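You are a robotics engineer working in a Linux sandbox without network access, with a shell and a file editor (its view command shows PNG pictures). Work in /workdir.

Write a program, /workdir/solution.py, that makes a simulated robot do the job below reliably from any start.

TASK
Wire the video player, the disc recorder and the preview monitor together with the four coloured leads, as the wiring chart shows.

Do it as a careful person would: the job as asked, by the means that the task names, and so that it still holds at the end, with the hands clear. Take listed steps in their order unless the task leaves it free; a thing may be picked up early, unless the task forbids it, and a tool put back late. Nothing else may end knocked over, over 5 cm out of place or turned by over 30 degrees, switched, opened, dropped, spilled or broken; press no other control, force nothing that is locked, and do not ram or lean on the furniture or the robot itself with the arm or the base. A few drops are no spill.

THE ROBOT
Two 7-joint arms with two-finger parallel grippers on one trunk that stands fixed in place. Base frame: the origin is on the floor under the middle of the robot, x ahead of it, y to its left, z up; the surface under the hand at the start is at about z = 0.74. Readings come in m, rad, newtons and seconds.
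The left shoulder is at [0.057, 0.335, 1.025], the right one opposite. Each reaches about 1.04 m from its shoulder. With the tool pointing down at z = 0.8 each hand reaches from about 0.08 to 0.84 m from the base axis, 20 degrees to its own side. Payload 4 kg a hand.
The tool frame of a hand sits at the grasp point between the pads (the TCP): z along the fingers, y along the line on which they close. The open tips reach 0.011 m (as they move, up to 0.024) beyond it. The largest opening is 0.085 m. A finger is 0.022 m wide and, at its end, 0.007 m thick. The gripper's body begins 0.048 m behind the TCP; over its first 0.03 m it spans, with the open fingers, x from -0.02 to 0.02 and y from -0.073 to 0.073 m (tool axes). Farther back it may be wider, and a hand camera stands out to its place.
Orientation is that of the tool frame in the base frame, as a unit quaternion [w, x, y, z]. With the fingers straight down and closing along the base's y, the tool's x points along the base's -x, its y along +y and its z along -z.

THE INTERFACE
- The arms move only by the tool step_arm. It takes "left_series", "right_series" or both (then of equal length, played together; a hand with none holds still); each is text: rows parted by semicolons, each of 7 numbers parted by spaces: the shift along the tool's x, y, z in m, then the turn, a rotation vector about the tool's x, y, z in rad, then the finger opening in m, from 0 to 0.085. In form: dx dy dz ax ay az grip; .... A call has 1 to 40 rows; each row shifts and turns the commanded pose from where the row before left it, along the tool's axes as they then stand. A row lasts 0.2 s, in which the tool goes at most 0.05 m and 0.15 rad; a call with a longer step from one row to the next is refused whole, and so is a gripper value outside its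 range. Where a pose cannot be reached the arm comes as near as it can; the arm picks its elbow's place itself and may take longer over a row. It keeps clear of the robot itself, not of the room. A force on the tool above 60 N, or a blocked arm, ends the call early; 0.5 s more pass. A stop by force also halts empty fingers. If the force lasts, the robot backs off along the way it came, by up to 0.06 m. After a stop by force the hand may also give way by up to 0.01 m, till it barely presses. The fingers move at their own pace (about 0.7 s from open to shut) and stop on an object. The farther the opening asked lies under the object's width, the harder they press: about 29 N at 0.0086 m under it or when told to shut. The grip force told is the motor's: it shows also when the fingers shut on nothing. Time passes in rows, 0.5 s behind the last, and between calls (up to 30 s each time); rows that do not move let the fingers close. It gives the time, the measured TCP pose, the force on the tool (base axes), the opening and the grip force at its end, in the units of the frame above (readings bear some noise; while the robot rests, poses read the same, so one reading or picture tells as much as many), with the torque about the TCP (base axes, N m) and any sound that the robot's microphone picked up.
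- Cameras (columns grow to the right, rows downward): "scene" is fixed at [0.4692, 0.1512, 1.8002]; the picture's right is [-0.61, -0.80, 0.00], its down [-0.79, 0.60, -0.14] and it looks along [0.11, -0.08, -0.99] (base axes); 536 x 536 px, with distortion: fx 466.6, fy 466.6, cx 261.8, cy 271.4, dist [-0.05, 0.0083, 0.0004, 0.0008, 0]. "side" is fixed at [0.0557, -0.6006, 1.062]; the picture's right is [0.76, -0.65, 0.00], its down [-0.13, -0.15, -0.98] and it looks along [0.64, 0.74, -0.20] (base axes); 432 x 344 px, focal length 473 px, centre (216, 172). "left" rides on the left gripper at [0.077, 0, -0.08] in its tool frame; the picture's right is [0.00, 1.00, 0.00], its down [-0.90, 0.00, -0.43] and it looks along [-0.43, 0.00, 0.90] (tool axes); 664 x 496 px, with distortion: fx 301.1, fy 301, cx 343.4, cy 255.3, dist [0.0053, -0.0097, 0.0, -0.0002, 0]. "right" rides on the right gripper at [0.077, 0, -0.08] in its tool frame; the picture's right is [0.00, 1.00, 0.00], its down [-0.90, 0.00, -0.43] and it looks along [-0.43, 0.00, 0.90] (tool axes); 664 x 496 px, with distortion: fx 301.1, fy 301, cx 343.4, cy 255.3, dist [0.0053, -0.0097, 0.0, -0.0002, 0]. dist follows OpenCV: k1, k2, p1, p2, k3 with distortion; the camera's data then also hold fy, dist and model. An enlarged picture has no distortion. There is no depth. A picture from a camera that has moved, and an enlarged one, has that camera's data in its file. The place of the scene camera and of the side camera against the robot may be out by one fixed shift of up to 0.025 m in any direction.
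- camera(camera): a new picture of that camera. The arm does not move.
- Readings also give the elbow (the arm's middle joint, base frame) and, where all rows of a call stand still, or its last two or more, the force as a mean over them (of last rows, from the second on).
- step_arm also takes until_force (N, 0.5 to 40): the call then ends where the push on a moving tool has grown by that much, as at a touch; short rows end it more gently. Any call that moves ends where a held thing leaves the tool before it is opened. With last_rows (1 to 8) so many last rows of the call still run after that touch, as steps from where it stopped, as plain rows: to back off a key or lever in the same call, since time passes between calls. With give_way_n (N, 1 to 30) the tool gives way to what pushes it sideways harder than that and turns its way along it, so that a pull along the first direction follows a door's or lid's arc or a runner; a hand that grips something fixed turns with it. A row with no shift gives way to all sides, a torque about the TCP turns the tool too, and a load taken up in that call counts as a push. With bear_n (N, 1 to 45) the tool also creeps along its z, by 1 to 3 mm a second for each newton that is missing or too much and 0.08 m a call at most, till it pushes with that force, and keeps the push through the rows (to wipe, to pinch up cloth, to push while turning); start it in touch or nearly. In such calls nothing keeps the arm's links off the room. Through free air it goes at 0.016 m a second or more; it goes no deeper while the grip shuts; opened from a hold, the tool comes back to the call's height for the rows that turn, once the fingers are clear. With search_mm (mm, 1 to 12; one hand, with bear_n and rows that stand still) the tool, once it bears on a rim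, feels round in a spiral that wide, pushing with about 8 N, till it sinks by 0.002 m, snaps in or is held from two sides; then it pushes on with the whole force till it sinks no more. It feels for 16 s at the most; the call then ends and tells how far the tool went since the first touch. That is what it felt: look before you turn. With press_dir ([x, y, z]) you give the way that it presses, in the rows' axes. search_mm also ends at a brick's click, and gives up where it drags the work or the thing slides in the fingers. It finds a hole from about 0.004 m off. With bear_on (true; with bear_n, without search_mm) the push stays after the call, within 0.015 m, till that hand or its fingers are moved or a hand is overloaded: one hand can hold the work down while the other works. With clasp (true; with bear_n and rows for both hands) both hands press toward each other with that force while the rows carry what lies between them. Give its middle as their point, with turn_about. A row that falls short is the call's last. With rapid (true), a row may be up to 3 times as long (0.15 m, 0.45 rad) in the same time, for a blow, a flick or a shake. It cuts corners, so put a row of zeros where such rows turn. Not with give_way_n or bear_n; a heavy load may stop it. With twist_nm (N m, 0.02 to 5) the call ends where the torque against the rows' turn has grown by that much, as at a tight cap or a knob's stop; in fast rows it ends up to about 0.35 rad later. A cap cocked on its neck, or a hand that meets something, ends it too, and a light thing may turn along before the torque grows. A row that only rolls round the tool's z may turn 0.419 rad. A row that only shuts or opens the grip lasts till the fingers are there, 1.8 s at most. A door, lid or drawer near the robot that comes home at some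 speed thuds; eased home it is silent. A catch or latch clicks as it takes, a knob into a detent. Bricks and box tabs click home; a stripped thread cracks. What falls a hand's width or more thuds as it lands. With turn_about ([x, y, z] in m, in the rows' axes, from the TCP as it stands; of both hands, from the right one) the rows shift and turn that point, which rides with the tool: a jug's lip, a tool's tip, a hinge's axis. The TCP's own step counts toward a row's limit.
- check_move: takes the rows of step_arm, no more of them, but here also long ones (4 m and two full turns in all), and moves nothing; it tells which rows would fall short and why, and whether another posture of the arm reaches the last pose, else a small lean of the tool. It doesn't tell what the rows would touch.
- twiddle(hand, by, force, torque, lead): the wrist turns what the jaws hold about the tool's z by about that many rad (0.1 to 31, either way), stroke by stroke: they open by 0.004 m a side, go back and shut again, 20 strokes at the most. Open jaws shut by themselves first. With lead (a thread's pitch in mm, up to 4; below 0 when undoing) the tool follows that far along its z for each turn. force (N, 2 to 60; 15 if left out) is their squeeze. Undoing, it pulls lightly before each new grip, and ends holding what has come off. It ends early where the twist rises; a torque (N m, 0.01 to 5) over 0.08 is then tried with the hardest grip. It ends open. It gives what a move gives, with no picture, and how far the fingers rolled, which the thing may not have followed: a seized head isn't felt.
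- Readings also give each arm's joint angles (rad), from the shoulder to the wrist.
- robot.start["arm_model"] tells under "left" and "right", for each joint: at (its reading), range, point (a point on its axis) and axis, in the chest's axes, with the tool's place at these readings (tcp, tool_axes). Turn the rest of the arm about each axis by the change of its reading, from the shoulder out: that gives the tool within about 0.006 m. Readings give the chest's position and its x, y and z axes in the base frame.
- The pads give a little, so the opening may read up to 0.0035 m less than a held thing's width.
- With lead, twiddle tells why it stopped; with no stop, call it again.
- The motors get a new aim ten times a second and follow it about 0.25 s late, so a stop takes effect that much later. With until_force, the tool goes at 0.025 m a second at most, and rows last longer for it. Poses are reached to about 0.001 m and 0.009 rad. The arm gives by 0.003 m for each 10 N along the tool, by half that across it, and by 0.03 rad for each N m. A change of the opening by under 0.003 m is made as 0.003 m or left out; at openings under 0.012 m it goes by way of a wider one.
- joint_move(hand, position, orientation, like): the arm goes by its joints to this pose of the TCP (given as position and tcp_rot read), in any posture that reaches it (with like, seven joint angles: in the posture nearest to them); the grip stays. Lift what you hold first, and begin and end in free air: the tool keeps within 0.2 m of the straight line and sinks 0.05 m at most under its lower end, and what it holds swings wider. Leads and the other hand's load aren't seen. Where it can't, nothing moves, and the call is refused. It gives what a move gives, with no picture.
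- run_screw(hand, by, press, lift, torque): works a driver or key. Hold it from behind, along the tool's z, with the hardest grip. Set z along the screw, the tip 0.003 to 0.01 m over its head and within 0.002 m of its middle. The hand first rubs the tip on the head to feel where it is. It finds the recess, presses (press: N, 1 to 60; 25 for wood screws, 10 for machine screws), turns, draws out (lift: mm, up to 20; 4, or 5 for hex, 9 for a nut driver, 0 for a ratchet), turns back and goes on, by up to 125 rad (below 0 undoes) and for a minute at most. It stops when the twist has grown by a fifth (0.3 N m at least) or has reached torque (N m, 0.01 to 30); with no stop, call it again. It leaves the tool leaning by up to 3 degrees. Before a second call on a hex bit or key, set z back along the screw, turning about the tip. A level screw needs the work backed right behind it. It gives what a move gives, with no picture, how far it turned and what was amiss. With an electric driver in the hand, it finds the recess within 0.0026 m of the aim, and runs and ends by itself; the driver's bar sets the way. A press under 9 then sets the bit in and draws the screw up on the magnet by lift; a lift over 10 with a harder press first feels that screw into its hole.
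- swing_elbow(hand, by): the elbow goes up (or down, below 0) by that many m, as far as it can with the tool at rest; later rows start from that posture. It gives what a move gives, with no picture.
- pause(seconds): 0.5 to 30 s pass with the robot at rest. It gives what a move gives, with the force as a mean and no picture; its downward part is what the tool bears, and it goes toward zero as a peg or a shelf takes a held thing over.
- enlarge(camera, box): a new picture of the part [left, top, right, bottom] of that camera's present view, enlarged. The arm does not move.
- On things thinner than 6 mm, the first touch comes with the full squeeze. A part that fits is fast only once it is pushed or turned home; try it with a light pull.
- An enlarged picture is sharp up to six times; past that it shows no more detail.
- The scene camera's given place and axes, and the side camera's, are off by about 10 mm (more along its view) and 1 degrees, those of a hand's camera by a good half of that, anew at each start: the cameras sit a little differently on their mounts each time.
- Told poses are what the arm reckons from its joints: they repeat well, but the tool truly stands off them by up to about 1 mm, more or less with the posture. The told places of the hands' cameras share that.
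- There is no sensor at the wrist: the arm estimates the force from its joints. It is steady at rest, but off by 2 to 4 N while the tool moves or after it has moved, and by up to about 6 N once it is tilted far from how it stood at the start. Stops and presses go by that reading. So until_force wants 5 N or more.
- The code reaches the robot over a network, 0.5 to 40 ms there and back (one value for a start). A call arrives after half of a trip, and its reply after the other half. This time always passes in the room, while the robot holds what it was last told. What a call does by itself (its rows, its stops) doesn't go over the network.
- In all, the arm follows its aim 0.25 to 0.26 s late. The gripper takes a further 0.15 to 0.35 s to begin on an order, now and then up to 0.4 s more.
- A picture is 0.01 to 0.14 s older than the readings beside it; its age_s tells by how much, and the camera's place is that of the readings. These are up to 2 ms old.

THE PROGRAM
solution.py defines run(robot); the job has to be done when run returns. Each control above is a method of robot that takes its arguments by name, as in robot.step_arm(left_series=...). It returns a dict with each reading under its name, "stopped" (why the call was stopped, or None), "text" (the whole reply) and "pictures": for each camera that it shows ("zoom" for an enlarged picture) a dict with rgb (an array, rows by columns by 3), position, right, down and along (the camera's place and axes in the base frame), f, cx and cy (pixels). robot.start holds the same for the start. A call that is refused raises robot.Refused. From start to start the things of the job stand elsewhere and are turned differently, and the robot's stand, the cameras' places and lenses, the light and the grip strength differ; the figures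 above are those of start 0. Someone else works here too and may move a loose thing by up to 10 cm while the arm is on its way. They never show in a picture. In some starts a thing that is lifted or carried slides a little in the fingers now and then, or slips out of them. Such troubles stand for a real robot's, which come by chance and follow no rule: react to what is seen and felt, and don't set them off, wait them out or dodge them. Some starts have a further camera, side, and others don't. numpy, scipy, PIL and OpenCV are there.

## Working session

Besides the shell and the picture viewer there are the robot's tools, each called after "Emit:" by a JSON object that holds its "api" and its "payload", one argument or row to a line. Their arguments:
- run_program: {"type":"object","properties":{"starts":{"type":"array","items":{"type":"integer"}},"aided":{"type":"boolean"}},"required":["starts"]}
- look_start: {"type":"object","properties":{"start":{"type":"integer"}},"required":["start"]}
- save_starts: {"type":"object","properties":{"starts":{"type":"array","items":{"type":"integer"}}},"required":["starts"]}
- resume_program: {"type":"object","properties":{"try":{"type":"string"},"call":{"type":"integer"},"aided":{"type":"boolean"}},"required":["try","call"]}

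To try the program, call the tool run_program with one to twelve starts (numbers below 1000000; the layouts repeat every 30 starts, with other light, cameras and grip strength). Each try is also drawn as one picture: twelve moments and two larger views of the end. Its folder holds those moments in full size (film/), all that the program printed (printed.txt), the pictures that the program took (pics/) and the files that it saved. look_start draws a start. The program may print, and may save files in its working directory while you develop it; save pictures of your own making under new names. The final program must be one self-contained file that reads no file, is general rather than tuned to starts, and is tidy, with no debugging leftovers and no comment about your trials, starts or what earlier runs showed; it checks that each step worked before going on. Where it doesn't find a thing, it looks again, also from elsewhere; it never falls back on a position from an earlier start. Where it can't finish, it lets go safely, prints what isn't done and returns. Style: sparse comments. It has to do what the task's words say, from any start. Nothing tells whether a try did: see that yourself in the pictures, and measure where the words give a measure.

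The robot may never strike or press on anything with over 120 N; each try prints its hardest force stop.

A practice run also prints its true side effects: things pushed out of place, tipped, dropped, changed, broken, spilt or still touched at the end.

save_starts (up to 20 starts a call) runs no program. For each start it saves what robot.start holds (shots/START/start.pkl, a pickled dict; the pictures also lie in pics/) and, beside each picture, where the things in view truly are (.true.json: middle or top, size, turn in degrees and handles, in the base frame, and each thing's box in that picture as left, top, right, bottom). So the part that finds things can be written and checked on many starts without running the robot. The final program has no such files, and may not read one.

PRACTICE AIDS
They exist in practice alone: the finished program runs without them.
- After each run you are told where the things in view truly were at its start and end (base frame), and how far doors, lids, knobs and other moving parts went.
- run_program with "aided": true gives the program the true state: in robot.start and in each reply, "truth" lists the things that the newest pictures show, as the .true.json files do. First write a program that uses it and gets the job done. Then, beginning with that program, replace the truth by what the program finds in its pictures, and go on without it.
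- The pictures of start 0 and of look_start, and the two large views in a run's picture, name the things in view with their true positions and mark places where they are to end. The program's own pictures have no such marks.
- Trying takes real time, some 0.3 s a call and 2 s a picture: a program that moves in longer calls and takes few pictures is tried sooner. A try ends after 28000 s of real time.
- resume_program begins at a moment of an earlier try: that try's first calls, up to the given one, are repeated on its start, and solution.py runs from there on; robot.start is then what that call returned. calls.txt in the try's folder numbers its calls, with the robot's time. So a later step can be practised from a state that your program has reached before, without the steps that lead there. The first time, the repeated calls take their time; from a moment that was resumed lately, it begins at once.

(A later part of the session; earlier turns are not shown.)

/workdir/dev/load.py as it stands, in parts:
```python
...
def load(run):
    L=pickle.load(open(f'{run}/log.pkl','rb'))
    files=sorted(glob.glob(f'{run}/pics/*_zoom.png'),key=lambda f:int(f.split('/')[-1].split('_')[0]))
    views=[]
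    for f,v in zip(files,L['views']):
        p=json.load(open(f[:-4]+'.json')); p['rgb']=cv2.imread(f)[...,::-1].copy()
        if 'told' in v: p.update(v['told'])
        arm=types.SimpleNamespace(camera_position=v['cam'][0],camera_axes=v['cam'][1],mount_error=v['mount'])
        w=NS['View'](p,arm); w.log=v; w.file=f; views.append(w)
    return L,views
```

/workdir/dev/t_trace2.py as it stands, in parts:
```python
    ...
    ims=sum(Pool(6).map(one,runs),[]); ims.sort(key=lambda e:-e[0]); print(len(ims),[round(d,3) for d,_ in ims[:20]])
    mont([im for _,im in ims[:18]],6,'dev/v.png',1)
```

Emit:
{"api": "run_program", "payload": {
  "starts": [120,121,122,123,124,125,126,127,128,129,130,131]
}}

```text
start 120: the program ran to its end; ended at 477 s after 378 calls; force stops 0; side effects: none; picture: runs/034_start120/film.png
truly, at the start (base frame, m): white phono lead middle [0.436, 0.356, 0.743]; white phono plug middle [0.555, 0.403, 0.746], turned -89.0 degrees; white phono plug middle [0.557, 0.313, 0.746], turned -89.0 degrees; yellow phono lead middle [0.392, 0.055, 0.742]; yellow phono plug middle [0.506, 0.113, 0.746], turned -83.0 degrees; yellow phono plug middle [0.517, 0.024, 0.746], turned -83.0 degrees; red phono lead middle [0.553, 0.074, 0.745]; red phono plug middle [0.617, 0.174, 0.746], turned -56.0 degrees; red phono plug middle [0.667, 0.1, 0.746], turned -56.0 degrees; blue phono lead middle [0.519, -0.178, 0.743]; blue phono plug middle [0.647, -0.162, 0.746], turned -103.0 degrees; blue phono plug middle [0.626, -0.25, 0.746], turned -103.0 degrees; video player middle [0.798, 0.38, 0.786], turned -89.0 degrees
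truly, at the end (base frame, m): white phono lead middle [0.573, 0.197, 0.76]; white phono plug middle [0.671, 0.301, 0.78], turned -88.0 degrees; white phono plug middle [0.697, 0.114, 0.78], turned -90.0 degrees; yellow phono lead middle [0.584, 0.245, 0.775]; yellow phono plug middle [0.697, 0.15, 0.78], turned -90.0 degrees; yellow phono plug middle [0.671, 0.337, 0.78], turned -88.0 degrees; red phono lead middle [0.585, 0.153, 0.754]; red phono plug middle [0.672, 0.265, 0.78], turned -89.0 degrees; red phono plug middle [0.697, 0.078, 0.78], turned -90.0 degrees; blue phono lead middle [0.609, -0.098, 0.759]; blue phono plug middle [0.697, 0.005, 0.78], turned -90.0 degrees; blue phono plug middle [0.74, -0.195, 0.78], turned -103.0 degrees
All four leads are plugged in.

start 121: the program ran to its end; ended at 545 s after 423 calls; force stops 0; side effects: none; picture: runs/034_start121/film.png
truly, at the start (base frame, m): white phono lead middle [0.511, 0.288, 0.743]; white phono plug middle [0.634, 0.251, 0.746], turned -127.0 degrees; white phono plug middle [0.58, 0.18, 0.746], turned -127.0 degrees; yellow phono lead middle [0.493, -0.042, 0.743]; yellow phono plug middle [0.619, -0.029, 0.746], turned -110.0 degrees; yellow phono plug middle [0.598, -0.122, 0.746], turned -105.0 degrees; red phono lead middle [0.5, -0.154, 0.744]; red phono plug middle [0.551, -0.031, 0.746], turned -52.0 degrees; red phono plug middle [0.651, -0.163, 0.746], turned -78.0 degrees; blue phono lead middle [0.585, -0.382, 0.743]; blue phono plug middle [0.713, -0.366, 0.746], turned -104.0 degrees; blue phono plug middle [0.692, -0.454, 0.746], turned -104.0 degrees
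truly, at the end (base frame, m): white phono lead middle [0.576, 0.054, 0.761]; white phono plug middle [0.678, 0.156, 0.78], turned -91.0 degrees; white phono plug middle [0.697, -0.036, 0.78], turned -90.0 degrees; yellow phono lead middle [0.579, 0.091, 0.756]; yellow phono plug middle [0.679, 0.192, 0.78], turned -91.0 degrees; yellow phono plug middle [0.697, 0.0, 0.78], turned -90.0 degrees; red phono lead middle [0.576, 0.022, 0.759]; red phono plug middle [0.678, 0.12, 0.78], turned -91.0 degrees; red phono plug middle [0.697, -0.072, 0.78], turned -90.0 degrees; blue phono lead middle [0.615, -0.256, 0.759]; blue phono plug middle [0.697, -0.145, 0.78], turned -90.0 degrees; blue phono plug middle [0.75, -0.347, 0.779], turned -90.0 degrees
All four leads are plugged in.

start 122: the program ran to its end; ended at 524 s after 392 calls; force stops 0; side effects: none; picture: runs/034_start122/film.png
truly, at the start (base frame, m): white phono lead middle [0.441, 0.268, 0.743]; white phono plug middle [0.567, 0.245, 0.746], turned -121.0 degrees; white phono plug middle [0.521, 0.168, 0.746], turned -121.0 degrees; yellow phono lead middle [0.465, 0.048, 0.743]; yellow phono plug middle [0.581, 0.104, 0.746], turned -85.0 degrees; yellow phono plug middle [0.589, 0.014, 0.746], turned -85.0 degrees; red phono lead middle [0.528, -0.21, 0.743]; red phono plug middle [0.655, -0.192, 0.746], turned -102.0 degrees; red phono plug middle [0.637, -0.28, 0.746], turned -102.0 degrees; blue phono lead middle [0.404, -0.197, 0.743]; blue phono plug middle [0.522, -0.146, 0.746], turned -87.0 degrees; blue phono plug middle [0.526, -0.235, 0.746], turned -87.0 degrees; preview monitor middle [0.857, -0.408, 0.83], turned -88.0 degrees; disc recorder middle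 [0.82, -0.128, 0.779], turned -88.0 degrees
truly, at the end (base frame, m): white phono lead middle [0.584, 0.053, 0.76]; white phono plug middle [0.694, 0.161, 0.78], turned -83.0 degrees; white phono plug middle [0.694, -0.043, 0.78], turned -88.0 degrees; yellow phono lead middle [0.581, 0.087, 0.759]; yellow phono plug middle [0.69, 0.197, 0.78], turned -83.0 degrees; yellow phono plug middle [0.693, -0.007, 0.78], turned -88.0 degrees; red phono lead middle [0.588, 0.019, 0.758]; red phono plug middle [0.699, 0.125, 0.78], turned -83.0 degrees; red phono plug middle [0.695, -0.079, 0.78], turned -88.0 degrees; blue phono lead middle [0.612, -0.273, 0.771]; blue phono plug middle [0.697, -0.152, 0.78], turned 92.0 degrees; blue phono plug middle [0.722, -0.364, 0.78], turned 92.0 degrees
All four leads are plugged in.

start 123: the program ran to its end; ended at 496 s after 397 calls; force stops 0; side effects: none; picture: runs/034_start123/film.png
truly, at the start (base frame, m): white phono lead middle [0.469, 0.283, 0.743]; white phono plug middle [0.596, 0.301, 0.746], turned -103.0 degrees; white phono plug middle [0.577, 0.213, 0.746], turned -103.0 degrees; yellow phono lead middle [0.45, 0.102, 0.743]; yellow phono plug middle [0.564, 0.162, 0.746], turned -83.0 degrees; yellow phono plug middle [0.574, 0.072, 0.746], turned -83.0 degrees; red phono lead middle [0.497, -0.083, 0.743]; red phono plug middle [0.625, -0.068, 0.746], turned -104.0 degrees; red phono plug middle [0.604, -0.156, 0.746], turned -104.0 degrees; blue phono lead middle [0.426, -0.094, 0.744]; blue phono plug middle [0.554, -0.085, 0.746], turned -106.0 degrees; blue phono plug middle [0.529, -0.171, 0.746], turned -106.0 degrees
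truly, at the end (base frame, m): white phono lead middle [0.567, 0.092, 0.761]; white phono plug middle [0.682, 0.197, 0.78], turned -84.0 degrees; white phono plug middle [0.673, -0.004, 0.78], turned -87.0 degrees; yellow phono lead middle [0.565, 0.129, 0.758]; yellow phono plug middle [0.679, 0.233, 0.78], turned -84.0 degrees; yellow phono plug middle [0.671, 0.032, 0.78], turned -88.0 degrees; red phono lead middle [0.571, 0.06, 0.758]; red phono plug middle [0.685, 0.162, 0.78], turned -84.0 degrees; red phono plug middle [0.674, -0.04, 0.78], turned -88.0 degrees; blue phono lead middle [0.598, -0.215, 0.758]; blue phono plug middle [0.678, -0.113, 0.78], turned -88.0 degrees; blue phono plug middle [0.734, -0.3, 0.78], turned -112.0 degrees
All four leads are plugged in.

start 124: the program ran to its end; ended at 500 s after 399 calls; force stops 0; side effects: none; picture: runs/034_start124/film.png
truly, at the start (base frame, m): white phono lead middle [0.425, 0.183, 0.743]; white phono plug middle [0.551, 0.211, 0.746], turned -98.0 degrees; white phono plug middle [0.539, 0.122, 0.746], turned -98.0 degrees; yellow phono lead middle [0.437, -0.075, 0.744]; yellow phono plug middle [0.527, 0.021, 0.746], turned -61.0 degrees; yellow phono plug middle [0.559, -0.058, 0.746], turned -61.0 degrees; red phono lead middle [0.456, -0.173, 0.745]; red phono plug middle [0.578, -0.141, 0.746], turned -97.0 degrees; red phono plug middle [0.574, -0.228, 0.746], turned -96.0 degrees; blue phono lead middle [0.499, -0.254, 0.743]; blue phono plug middle [0.623, -0.282, 0.746], turned -123.0 degrees; blue phono plug middle [0.575, -0.357, 0.746], turned -123.0 degrees; preview monitor middle [0.858, -0.455, 0.83], turned -95.0 degrees
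truly, at the end (base frame, m): white phono lead middle [0.593, 0.016, 0.759]; white phono plug middle [0.699, 0.116, 0.78], turned -89.0 degrees; white phono plug middle [0.709, -0.078, 0.78], turned -93.0 degrees; yellow phono lead middle [0.593, 0.051, 0.759]; yellow phono plug middle [0.699, 0.152, 0.78], turned -89.0 degrees; yellow phono plug middle [0.711, -0.042, 0.78], turned -93.0 degrees; red phono lead middle [0.594, -0.012, 0.758]; red phono plug middle [0.699, 0.08, 0.78], turned -89.0 degrees; red phono plug middle [0.707, -0.114, 0.78], turned -93.0 degrees; blue phono lead middle [0.608, -0.29, 0.759]; blue phono plug middle [0.704, -0.187, 0.78], turned -92.0 degrees; blue phono plug middle [0.729, -0.394, 0.779], turned -95.0 degrees
All four leads are plugged in.

start 125: the program ran to its end; ended at 621 s after 460 calls; force stops 0; side effects: none; picture: runs/034_start125/film.png
truly, at the start (base frame, m): white phono lead middle [0.428, 0.362, 0.743]; white phono plug middle [0.554, 0.339, 0.746], turned -121.0 degrees; white phono plug middle [0.507, 0.262, 0.746], turned -121.0 degrees; yellow phono lead middle [0.377, 0.072, 0.744]; yellow phono plug middle [0.5, 0.071, 0.746], turned -112.0 degrees; yellow phono plug middle [0.479, -0.012, 0.746], turned -112.0 degrees; red phono lead middle [0.456, 0.021, 0.743]; red phono plug middle [0.586, 0.041, 0.746], turned -102.0 degrees; red phono plug middle [0.562, -0.047, 0.746], turned -100.0 degrees; blue phono lead middle [0.422, -0.221, 0.743]; blue phono plug middle [0.503, -0.123, 0.746], turned -60.0 degrees; blue phono plug middle [0.548, -0.201, 0.746], turned -60.0 degrees; video player middle [0.749, 0.349, 0.786], turned -84.0 degrees
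truly, at the end (base frame, m): white phono lead middle [0.529, 0.15, 0.756]; white phono plug middle [0.63, 0.26, 0.78], turned -84.0 degrees; white phono plug middle [0.647, 0.064, 0.78], turned -90.0 degrees; yellow phono lead middle [0.535, 0.17, 0.762]; yellow phono plug middle [0.626, 0.295, 0.78], turned -83.0 degrees; yellow phono plug middle [0.647, 0.1, 0.78], turned -91.0 degrees; red phono lead middle [0.536, 0.141, 0.76]; red phono plug middle [0.634, 0.224, 0.78], turned -84.0 degrees; red phono plug middle [0.647, 0.028, 0.78], turned -90.0 degrees; blue phono lead middle [0.553, -0.159, 0.759]; blue phono plug middle [0.647, -0.045, 0.78], turned -90.0 degrees; blue phono plug middle [0.672, -0.263, 0.78], turned -85.0 degrees; video player middle [0.749, 0.349, 0.786], turned -84.0 degrees
Trying again: the yellow plug is not where it was
All four leads are plugged in.

start 126: the program ran to its end; ended at 609 s after 499 calls; force stops 0; side effects: none; picture: runs/034_start126/film.png
truly, at the start (base frame, m): white phono lead middle [0.421, 0.26, 0.743]; white phono plug middle [0.544, 0.224, 0.746], turned -127.0 degrees; white phono plug middle [0.49, 0.152, 0.746], turned -127.0 degrees; yellow phono lead middle [0.385, 0.036, 0.744]; yellow phono plug middle [0.512, 0.057, 0.746], turned -101.0 degrees; yellow phono plug middle [0.495, -0.032, 0.746], turned -101.0 degrees; red phono lead middle [0.482, -0.035, 0.743]; red phono plug middle [0.608, -0.014, 0.746], turned -101.0 degrees; red phono plug middle [0.591, -0.102, 0.746], turned -101.0 degrees; blue phono lead middle [0.411, -0.348, 0.743]; blue phono plug middle [0.498, -0.255, 0.746], turned -64.0 degrees; blue phono plug middle [0.538, -0.335, 0.746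], turned -64.0 degrees; video player middle [0.743, 0.233, 0.786], turned -92.0 degrees; disc recorder middle [0.77, -0.125, 0.779], turned -90.0 degrees; preview monitor middle [0.777, -0.436, 0.83], turned -118.0 degrees
truly, at the end (base frame, m): white phono lead middle [0.521, 0.052, 0.76]; white phono plug middle [0.613, 0.161, 0.78], turned -92.0 degrees; white phono plug middle [0.647, -0.036, 0.78], turned -90.0 degrees; yellow phono lead middle [0.52, 0.094, 0.762]; yellow phono plug middle [0.614, 0.197, 0.78], turned -92.0 degrees; yellow phono plug middle [0.647, 0.0, 0.78], turned -90.0 degrees; red phono lead middle [0.521, 0.022, 0.757]; red phono plug middle [0.612, 0.125, 0.78], turned -92.0 degrees; red phono plug middle [0.647, -0.072, 0.78], turned -90.0 degrees; blue phono lead middle [0.555, -0.236, 0.759]; blue phono plug middle [0.647, -0.145, 0.78], turned -90.0 degrees; blue phono plug middle [0.682, -0.33, 0.78], turned -117.0 degrees; preview monitor middle [0.777, -0.436, 0.83], turned -118.0 degrees
All four leads are plugged in.

start 127: the program ran to its end; ended at 558 s after 445 calls; force stops 0; side effects: none; picture: runs/034_start127/film.png
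truly, at the start (base frame, m): white phono lead middle [0.416, 0.205, 0.743]; white phono plug middle [0.5, 0.304, 0.746], turned -60.0 degrees; white phono plug middle [0.542, 0.225, 0.746], turned -62.0 degrees; yellow phono lead middle [0.417, 0.129, 0.744]; yellow phono plug middle [0.546, 0.143, 0.746], turned -101.0 degrees; yellow phono plug middle [0.525, 0.069, 0.746], turned -99.0 degrees; red phono lead middle [0.413, -0.021, 0.743]; red phono plug middle [0.534, 0.023, 0.746], turned -90.0 degrees; red phono plug middle [0.533, -0.067, 0.746], turned -90.0 degrees; blue phono lead middle [0.434, -0.326, 0.743]; blue phono plug middle [0.517, -0.228, 0.746], turned -61.0 degrees; blue phono plug middle [0.561, -0.307, 0.746], turned -61.0 degrees; video player middle [0.732, 0.288, 0.786], turned -87.0 degrees; preview monitor middle [0.742, -0.356, 0.83], turned -95.0 degrees; disc recorder middle [0.752, -0.074, 0.779], turned -91.0 degrees
truly, at the end (base frame, m): white phono lead middle [0.51, 0.115, 0.763]; white phono plug middle [0.609, 0.205, 0.78], turned -87.0 degrees; white phono plug middle [0.631, 0.017, 0.78], turned -91.0 degrees; yellow phono lead middle [0.508, 0.136, 0.758]; yellow phono plug middle [0.607, 0.241, 0.78], turned -87.0 degrees; yellow phono plug middle [0.632, 0.053, 0.78], turned -91.0 degrees; red phono lead middle [0.509, 0.07, 0.759]; red phono plug middle [0.611, 0.169, 0.78], turned -87.0 degrees; red phono plug middle [0.63, -0.019, 0.78], turned -91.0 degrees; blue phono lead middle [0.512, -0.184, 0.759]; blue phono plug middle [0.629, -0.092, 0.78], turned -91.0 degrees; blue phono plug middle [0.614, -0.295, 0.779], turned -94.0 degrees; preview monitor middle [0.742, -0.356, 0.83], turned -95.0 degrees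; video player middle [0.732, 0.288, 0.786], turned -87.0 degrees
Trying again: something lies under the fingers at the white lead
All four leads are plugged in.

start 128: the program ran to its end; ended at 519 s after 384 calls; force stops 0; side effects: none; picture: runs/034_start128/film.png
truly, at the start (base frame, m): white phono lead middle [0.526, 0.373, 0.743]; white phono plug middle [0.647, 0.416, 0.746], turned -91.0 degrees; white phono plug middle [0.646, 0.326, 0.746], turned -91.0 degrees; yellow phono lead middle [0.438, 0.047, 0.744]; yellow phono plug middle [0.563, 0.079, 0.746], turned -96.0 degrees; yellow phono plug middle [0.552, -0.01, 0.746], turned -96.0 degrees; red phono lead middle [0.508, -0.007, 0.743]; red phono plug middle [0.636, -0.014, 0.746], turned -114.0 degrees; red phono plug middle [0.6, -0.097, 0.746], turned -114.0 degrees; blue phono lead middle [0.471, -0.234, 0.743]; blue phono plug middle [0.58, -0.166, 0.746], turned -79.0 degrees; blue phono plug middle [0.598, -0.254, 0.746], turned -79.0 degrees
truly, at the end (base frame, m): white phono lead middle [0.579, 0.173, 0.758]; white phono plug middle [0.701, 0.269, 0.78], turned -91.0 degrees; white phono plug middle [0.676, 0.068, 0.78], turned -90.0 degrees; yellow phono lead middle [0.579, 0.212, 0.759]; yellow phono plug middle [0.701, 0.305, 0.78], turned -90.0 degrees; yellow phono plug middle [0.676, 0.104, 0.78], turned -90.0 degrees; red phono lead middle [0.578, 0.139, 0.76]; red phono plug middle [0.7, 0.233, 0.78], turned -91.0 degrees; red phono plug middle [0.676, 0.032, 0.78], turned -90.0 degrees; blue phono lead middle [0.559, -0.139, 0.759]; blue phono plug middle [0.676, -0.041, 0.78], turned -90.0 degrees; blue phono plug middle [0.662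, -0.248, 0.78], turned -98.0 degrees; preview monitor middle [0.786, -0.316, 0.83], turned -98.0 degrees
All four leads are plugged in.

start 129: the program ran to its end; ended at 523 s after 411 calls; force stops 0; side effects: none; picture: runs/034_start129/film.png
truly, at the start (base frame, m): white phono lead middle [0.422, 0.226, 0.744]; white phono plug middle [0.533, 0.293, 0.746], turned -79.0 degrees; white phono plug middle [0.546, 0.203, 0.746], turned -80.0 degrees; yellow phono lead middle [0.488, 0.154, 0.743]; yellow phono plug middle [0.615, 0.135, 0.746], turned -119.0 degrees; yellow phono plug middle [0.571, 0.056, 0.746], turned -119.0 degrees; red phono lead middle [0.473, -0.157, 0.743]; red phono plug middle [0.538, -0.046, 0.746], turned -51.0 degrees; red phono plug middle [0.595, -0.116, 0.746], turned -51.0 degrees; blue phono lead middle [0.528, -0.347, 0.743]; blue phono plug middle [0.637, -0.278, 0.746], turned -78.0 degrees; blue phono plug middle [0.655, -0.366, 0.746], turned -78.0 degrees; video player middle [0.801, 0.287, 0.786], turned -90.0 degrees
truly, at the end (base frame, m): white phono lead middle [0.575, 0.102, 0.761]; white phono plug middle [0.674, 0.21, 0.78], turned -89.0 degrees; white phono plug middle [0.697, 0.014, 0.78], turned -90.0 degrees; yellow phono lead middle [0.575, 0.138, 0.758]; yellow phono plug middle [0.673, 0.246, 0.78], turned -89.0 degrees; yellow phono plug middle [0.697, 0.05, 0.78], turned -90.0 degrees; red phono lead middle [0.575, 0.073, 0.759]; red phono plug middle [0.674, 0.174, 0.78], turned -89.0 degrees; red phono plug middle [0.697, -0.022, 0.78], turned -90.0 degrees; blue phono lead middle [0.628, -0.197, 0.76]; blue phono plug middle [0.697, -0.095, 0.78], turned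 -90.0 degrees; blue phono plug middle [0.771, -0.293, 0.78], turned -117.0 degrees
All four leads are plugged in.

start 130: the program ran to its end; ended at 478 s after 381 calls; force stops 0; side effects: none; picture: runs/034_start130/film.png
truly, at the start (base frame, m): white phono lead middle [0.451, 0.307, 0.743]; white phono plug middle [0.578, 0.289, 0.746], turned -119.0 degrees; white phono plug middle [0.535, 0.21, 0.746], turned -119.0 degrees; yellow phono lead middle [0.439, -0.029, 0.743]; yellow phono plug middle [0.564, -0.033, 0.746], turned -111.0 degrees; yellow phono plug middle [0.535, -0.119, 0.746], turned -114.0 degrees; red phono lead middle [0.431, -0.13, 0.744]; red phono plug middle [0.535, -0.063, 0.746], turned -79.0 degrees; red phono plug middle [0.564, -0.162, 0.746], turned -88.0 degrees; blue phono lead middle [0.403, -0.282, 0.743]; blue phono plug middle [0.526, -0.246, 0.746], turned -94.0 degrees; blue phono plug middle [0.52, -0.336, 0.746], turned -94.0 degrees; video player middle [0.748, 0.255, 0.786], turned -86.0 degrees; preview monitor middle [0.782, -0.422, 0.83], turned -105.0 degrees; disc recorder middle [0.728, -0.122, 0.779], turned -88.0 degrees
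truly, at the end (base frame, m): white phono lead middle [0.506, 0.064, 0.758]; white phono plug middle [0.626, 0.169, 0.78], turned -86.0 degrees; white phono plug middle [0.603, -0.037, 0.78], turned -88.0 degrees; yellow phono lead middle [0.504, 0.104, 0.759]; yellow phono plug middle [0.623, 0.205, 0.78], turned -86.0 degrees; yellow phono plug middle [0.601, -0.001, 0.78], turned -88.0 degrees; red phono lead middle [0.508, 0.037, 0.758]; red phono plug middle [0.629, 0.133, 0.78], turned -86.0 degrees; red phono plug middle [0.604, -0.073, 0.78], turned -88.0 degrees; blue phono lead middle [0.527, -0.249, 0.759]; blue phono plug middle [0.606, -0.146, 0.78], turned -88.0 degrees; blue phono plug middle [0.666, -0.339, 0.78], turned -105.0 degrees; preview monitor middle [0.782, -0.422, 0.83], turned -105.0 degrees; video player middle [0.748, 0.255, 0.786], turned -86.0 degrees
All four leads are plugged in.

start 131: the program ran to its end; ended at 487 s after 397 calls; force stops 0; side effects: none; picture: runs/034_start131/film.png
truly, at the start (base frame, m): white phono lead middle [0.461, 0.368, 0.743]; white phono plug middle [0.582, 0.413, 0.746], turned -90.0 degrees; white phono plug middle [0.582, 0.323, 0.746], turned -90.0 degrees; yellow phono lead middle [0.483, 0.25, 0.743]; yellow phono plug middle [0.608, 0.282, 0.746], turned -96.0 degrees; yellow phono plug middle [0.598, 0.192, 0.746], turned -96.0 degrees; red phono lead middle [0.453, 0.085, 0.743]; red phono plug middle [0.575, 0.124, 0.746], turned -93.0 degrees; red phono plug middle [0.571, 0.034, 0.746], turned -93.0 degrees; blue phono lead middle [0.474, -0.168, 0.743]; blue phono plug middle [0.544, -0.061, 0.746], turned -54.0 degrees; blue phono plug middle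 [0.597, -0.133, 0.746], turned -54.0 degrees
truly, at the end (base frame, m): white phono lead middle [0.564, 0.205, 0.76]; white phono plug middle [0.683, 0.308, 0.78], turned -86.0 degrees; white phono plug middle [0.665, 0.102, 0.78], turned -90.0 degrees; yellow phono lead middle [0.563, 0.24, 0.758]; yellow phono plug middle [0.68, 0.343, 0.78], turned -86.0 degrees; yellow phono plug middle [0.665, 0.138, 0.78], turned -90.0 degrees; red phono lead middle [0.566, 0.174, 0.76]; red phono plug middle [0.686, 0.272, 0.78], turned -86.0 degrees; red phono plug middle [0.665, 0.065, 0.78], turned -90.0 degrees; blue phono lead middle [0.56, -0.114, 0.759]; blue phono plug middle [0.665, -0.008, 0.78], turned -90.0 degrees; blue phono plug middle [0.675, -0.208, 0.78], turned -91.0 degrees
All four leads are plugged in.
```

View /workdir/runs/034_start125/film.png

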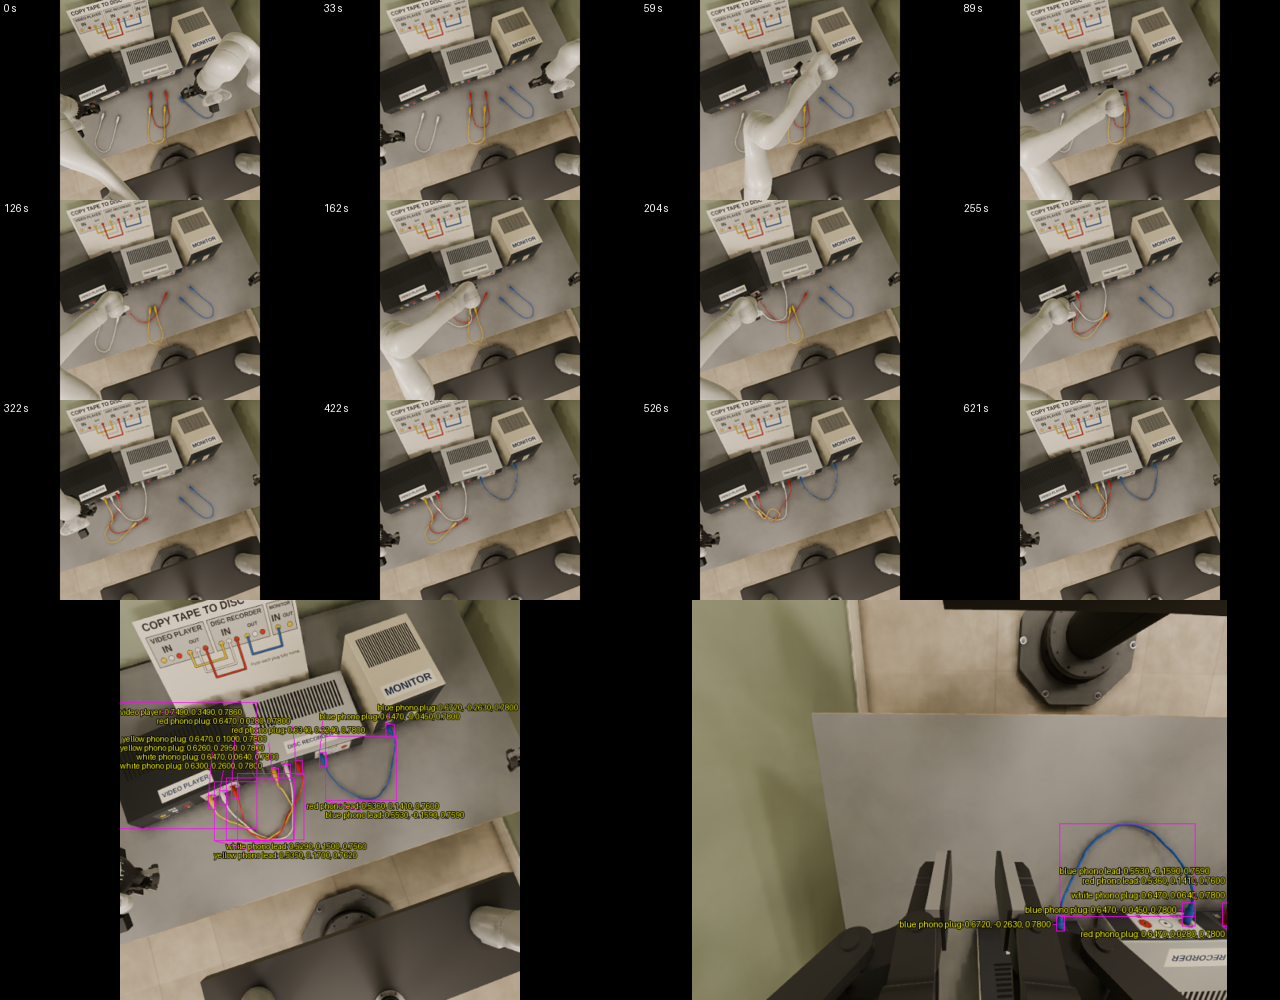

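```bash
cd /workdir; ls runs/034_start125 runs/034_start125/film; ls runs/034_start125/pics | tail -24; tail -30 runs/034_start125/calls.txt | cut -c1-150; cat dev/mont.py
```

```text
runs/034_start125:
calls.txt
film
film.png
pics
printed.txt
solution.py

runs/034_start125/film:
00_0s.png
01_33s.png
02_59s.png
03_89s.png
04_126s.png
05_162s.png
06_204s.png
07_255s.png
08_322s.png
09_422s.png
10_526s.png
11_621s.png
467_zoom.json
467_zoom.png
470_zoom.json
470_zoom.png
473_zoom.json
473_zoom.png
477_zoom.json
477_zoom.png
481_zoom.json
481_zoom.png
484_zoom.json
484_zoom.png
487_zoom.json
487_zoom.png
490_zoom.json
490_zoom.png
493_zoom.json
493_zoom.png
496_zoom.json
496_zoom.png
499_zoom.json
499_zoom.png
504_zoom.json
504_zoom.png
431 596.8 s check_move
432 598.9 s step_arm
433 598.9 s enlarge
434 601.1 s step_arm
435 601.1 s check_move
436 603.6 s step_arm
437 603.6 s enlarge
438 603.7 s check_move
439 604.8 s step_arm
440 604.9 s enlarge
441 605.0 s check_move
442 606.1 s step_arm
443 606.1 s enlarge
444 606.2 s check_move
445 607.9 s step_arm
446 608.0 s enlarge
447 608.0 s check_move
448 609.2 s step_arm
449 609.2 s enlarge
450 609.2 s check_move
451 610.4 s step_arm
452 610.4 s enlarge
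453 610.5 s check_move
454 611.9 s step_arm
455 612.0 s enlarge
456 615.7 s step_arm
457 615.8 s check_move
458 618.4 s step_arm
459 618.5 s enlarge
460 621.0 s step_arm
import pickle, numpy as np, cv2, sys
def mont(ims, cols, name, scale=1.0):
    h=max(i.shape[0] for i in ims); w=max(i.shape[1] for i in ims)
    rows=(len(ims)+cols-1)//cols
    M=np.zeros((rows*h,cols*w,3),np.uint8)
    for k,i in enumerate(ims):
        M[(k//cols)*h:(k//cols)*h+i.shape[0],(k%cols)*w:(k%cols)*w+i.shape[1]]=i
    if scale!=1: M=cv2.resize(M,None,fx=scale,fy=scale,interpolation=cv2.INTER_AREA if scale<1 else cv2.INTER_CUBIC)
    cv2.imwrite(name,M[...,::-1])
if __name__=='__main__':
    for b in range(5):
        ims=[]
        for s in range(b*6,b*6+6):
            st=pickle.load(open(f'shots/{s}/start.pkl','rb'))
            im=st['pictures']['scene']['rgb'].copy()
            cv2.putText(im,str(s),(5,25),0,0.9,(255,0,255),2)
            ims.append(im)
        mont(ims,3,f'dev/scene_{b}.png')
```

```bash
cd /workdir; cat > dev/ends.py <<'E'
import sys,glob,cv2,numpy as np
rows=[]
for run in sorted(glob.glob(f'runs/{sys.argv[1]}_start*')):
    P=sorted(glob.glob(run+'/pics/*_zoom.png'),key=lambda p:int(p.split('/')[-1].split('_')[0]))[-8:]
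    r=[]
    for p in P:
        im=cv2.imread(p); h,w=im.shape[:2]
        r.append(cv2.resize(im[int(h*.42):int(h*.80),int(w*.31):int(w*.69)],(170,127),interpolation=cv2.INTER_AREA))
    r=np.hstack(r); cv2.putText(r,run[14:],(3,16),0,0.6,(255,0,255),2); rows.append(r)
cv2.imwrite('dev/v.png',np.vstack(rows))
E
python dev/ends.py 034
```

```text
(no output)
```

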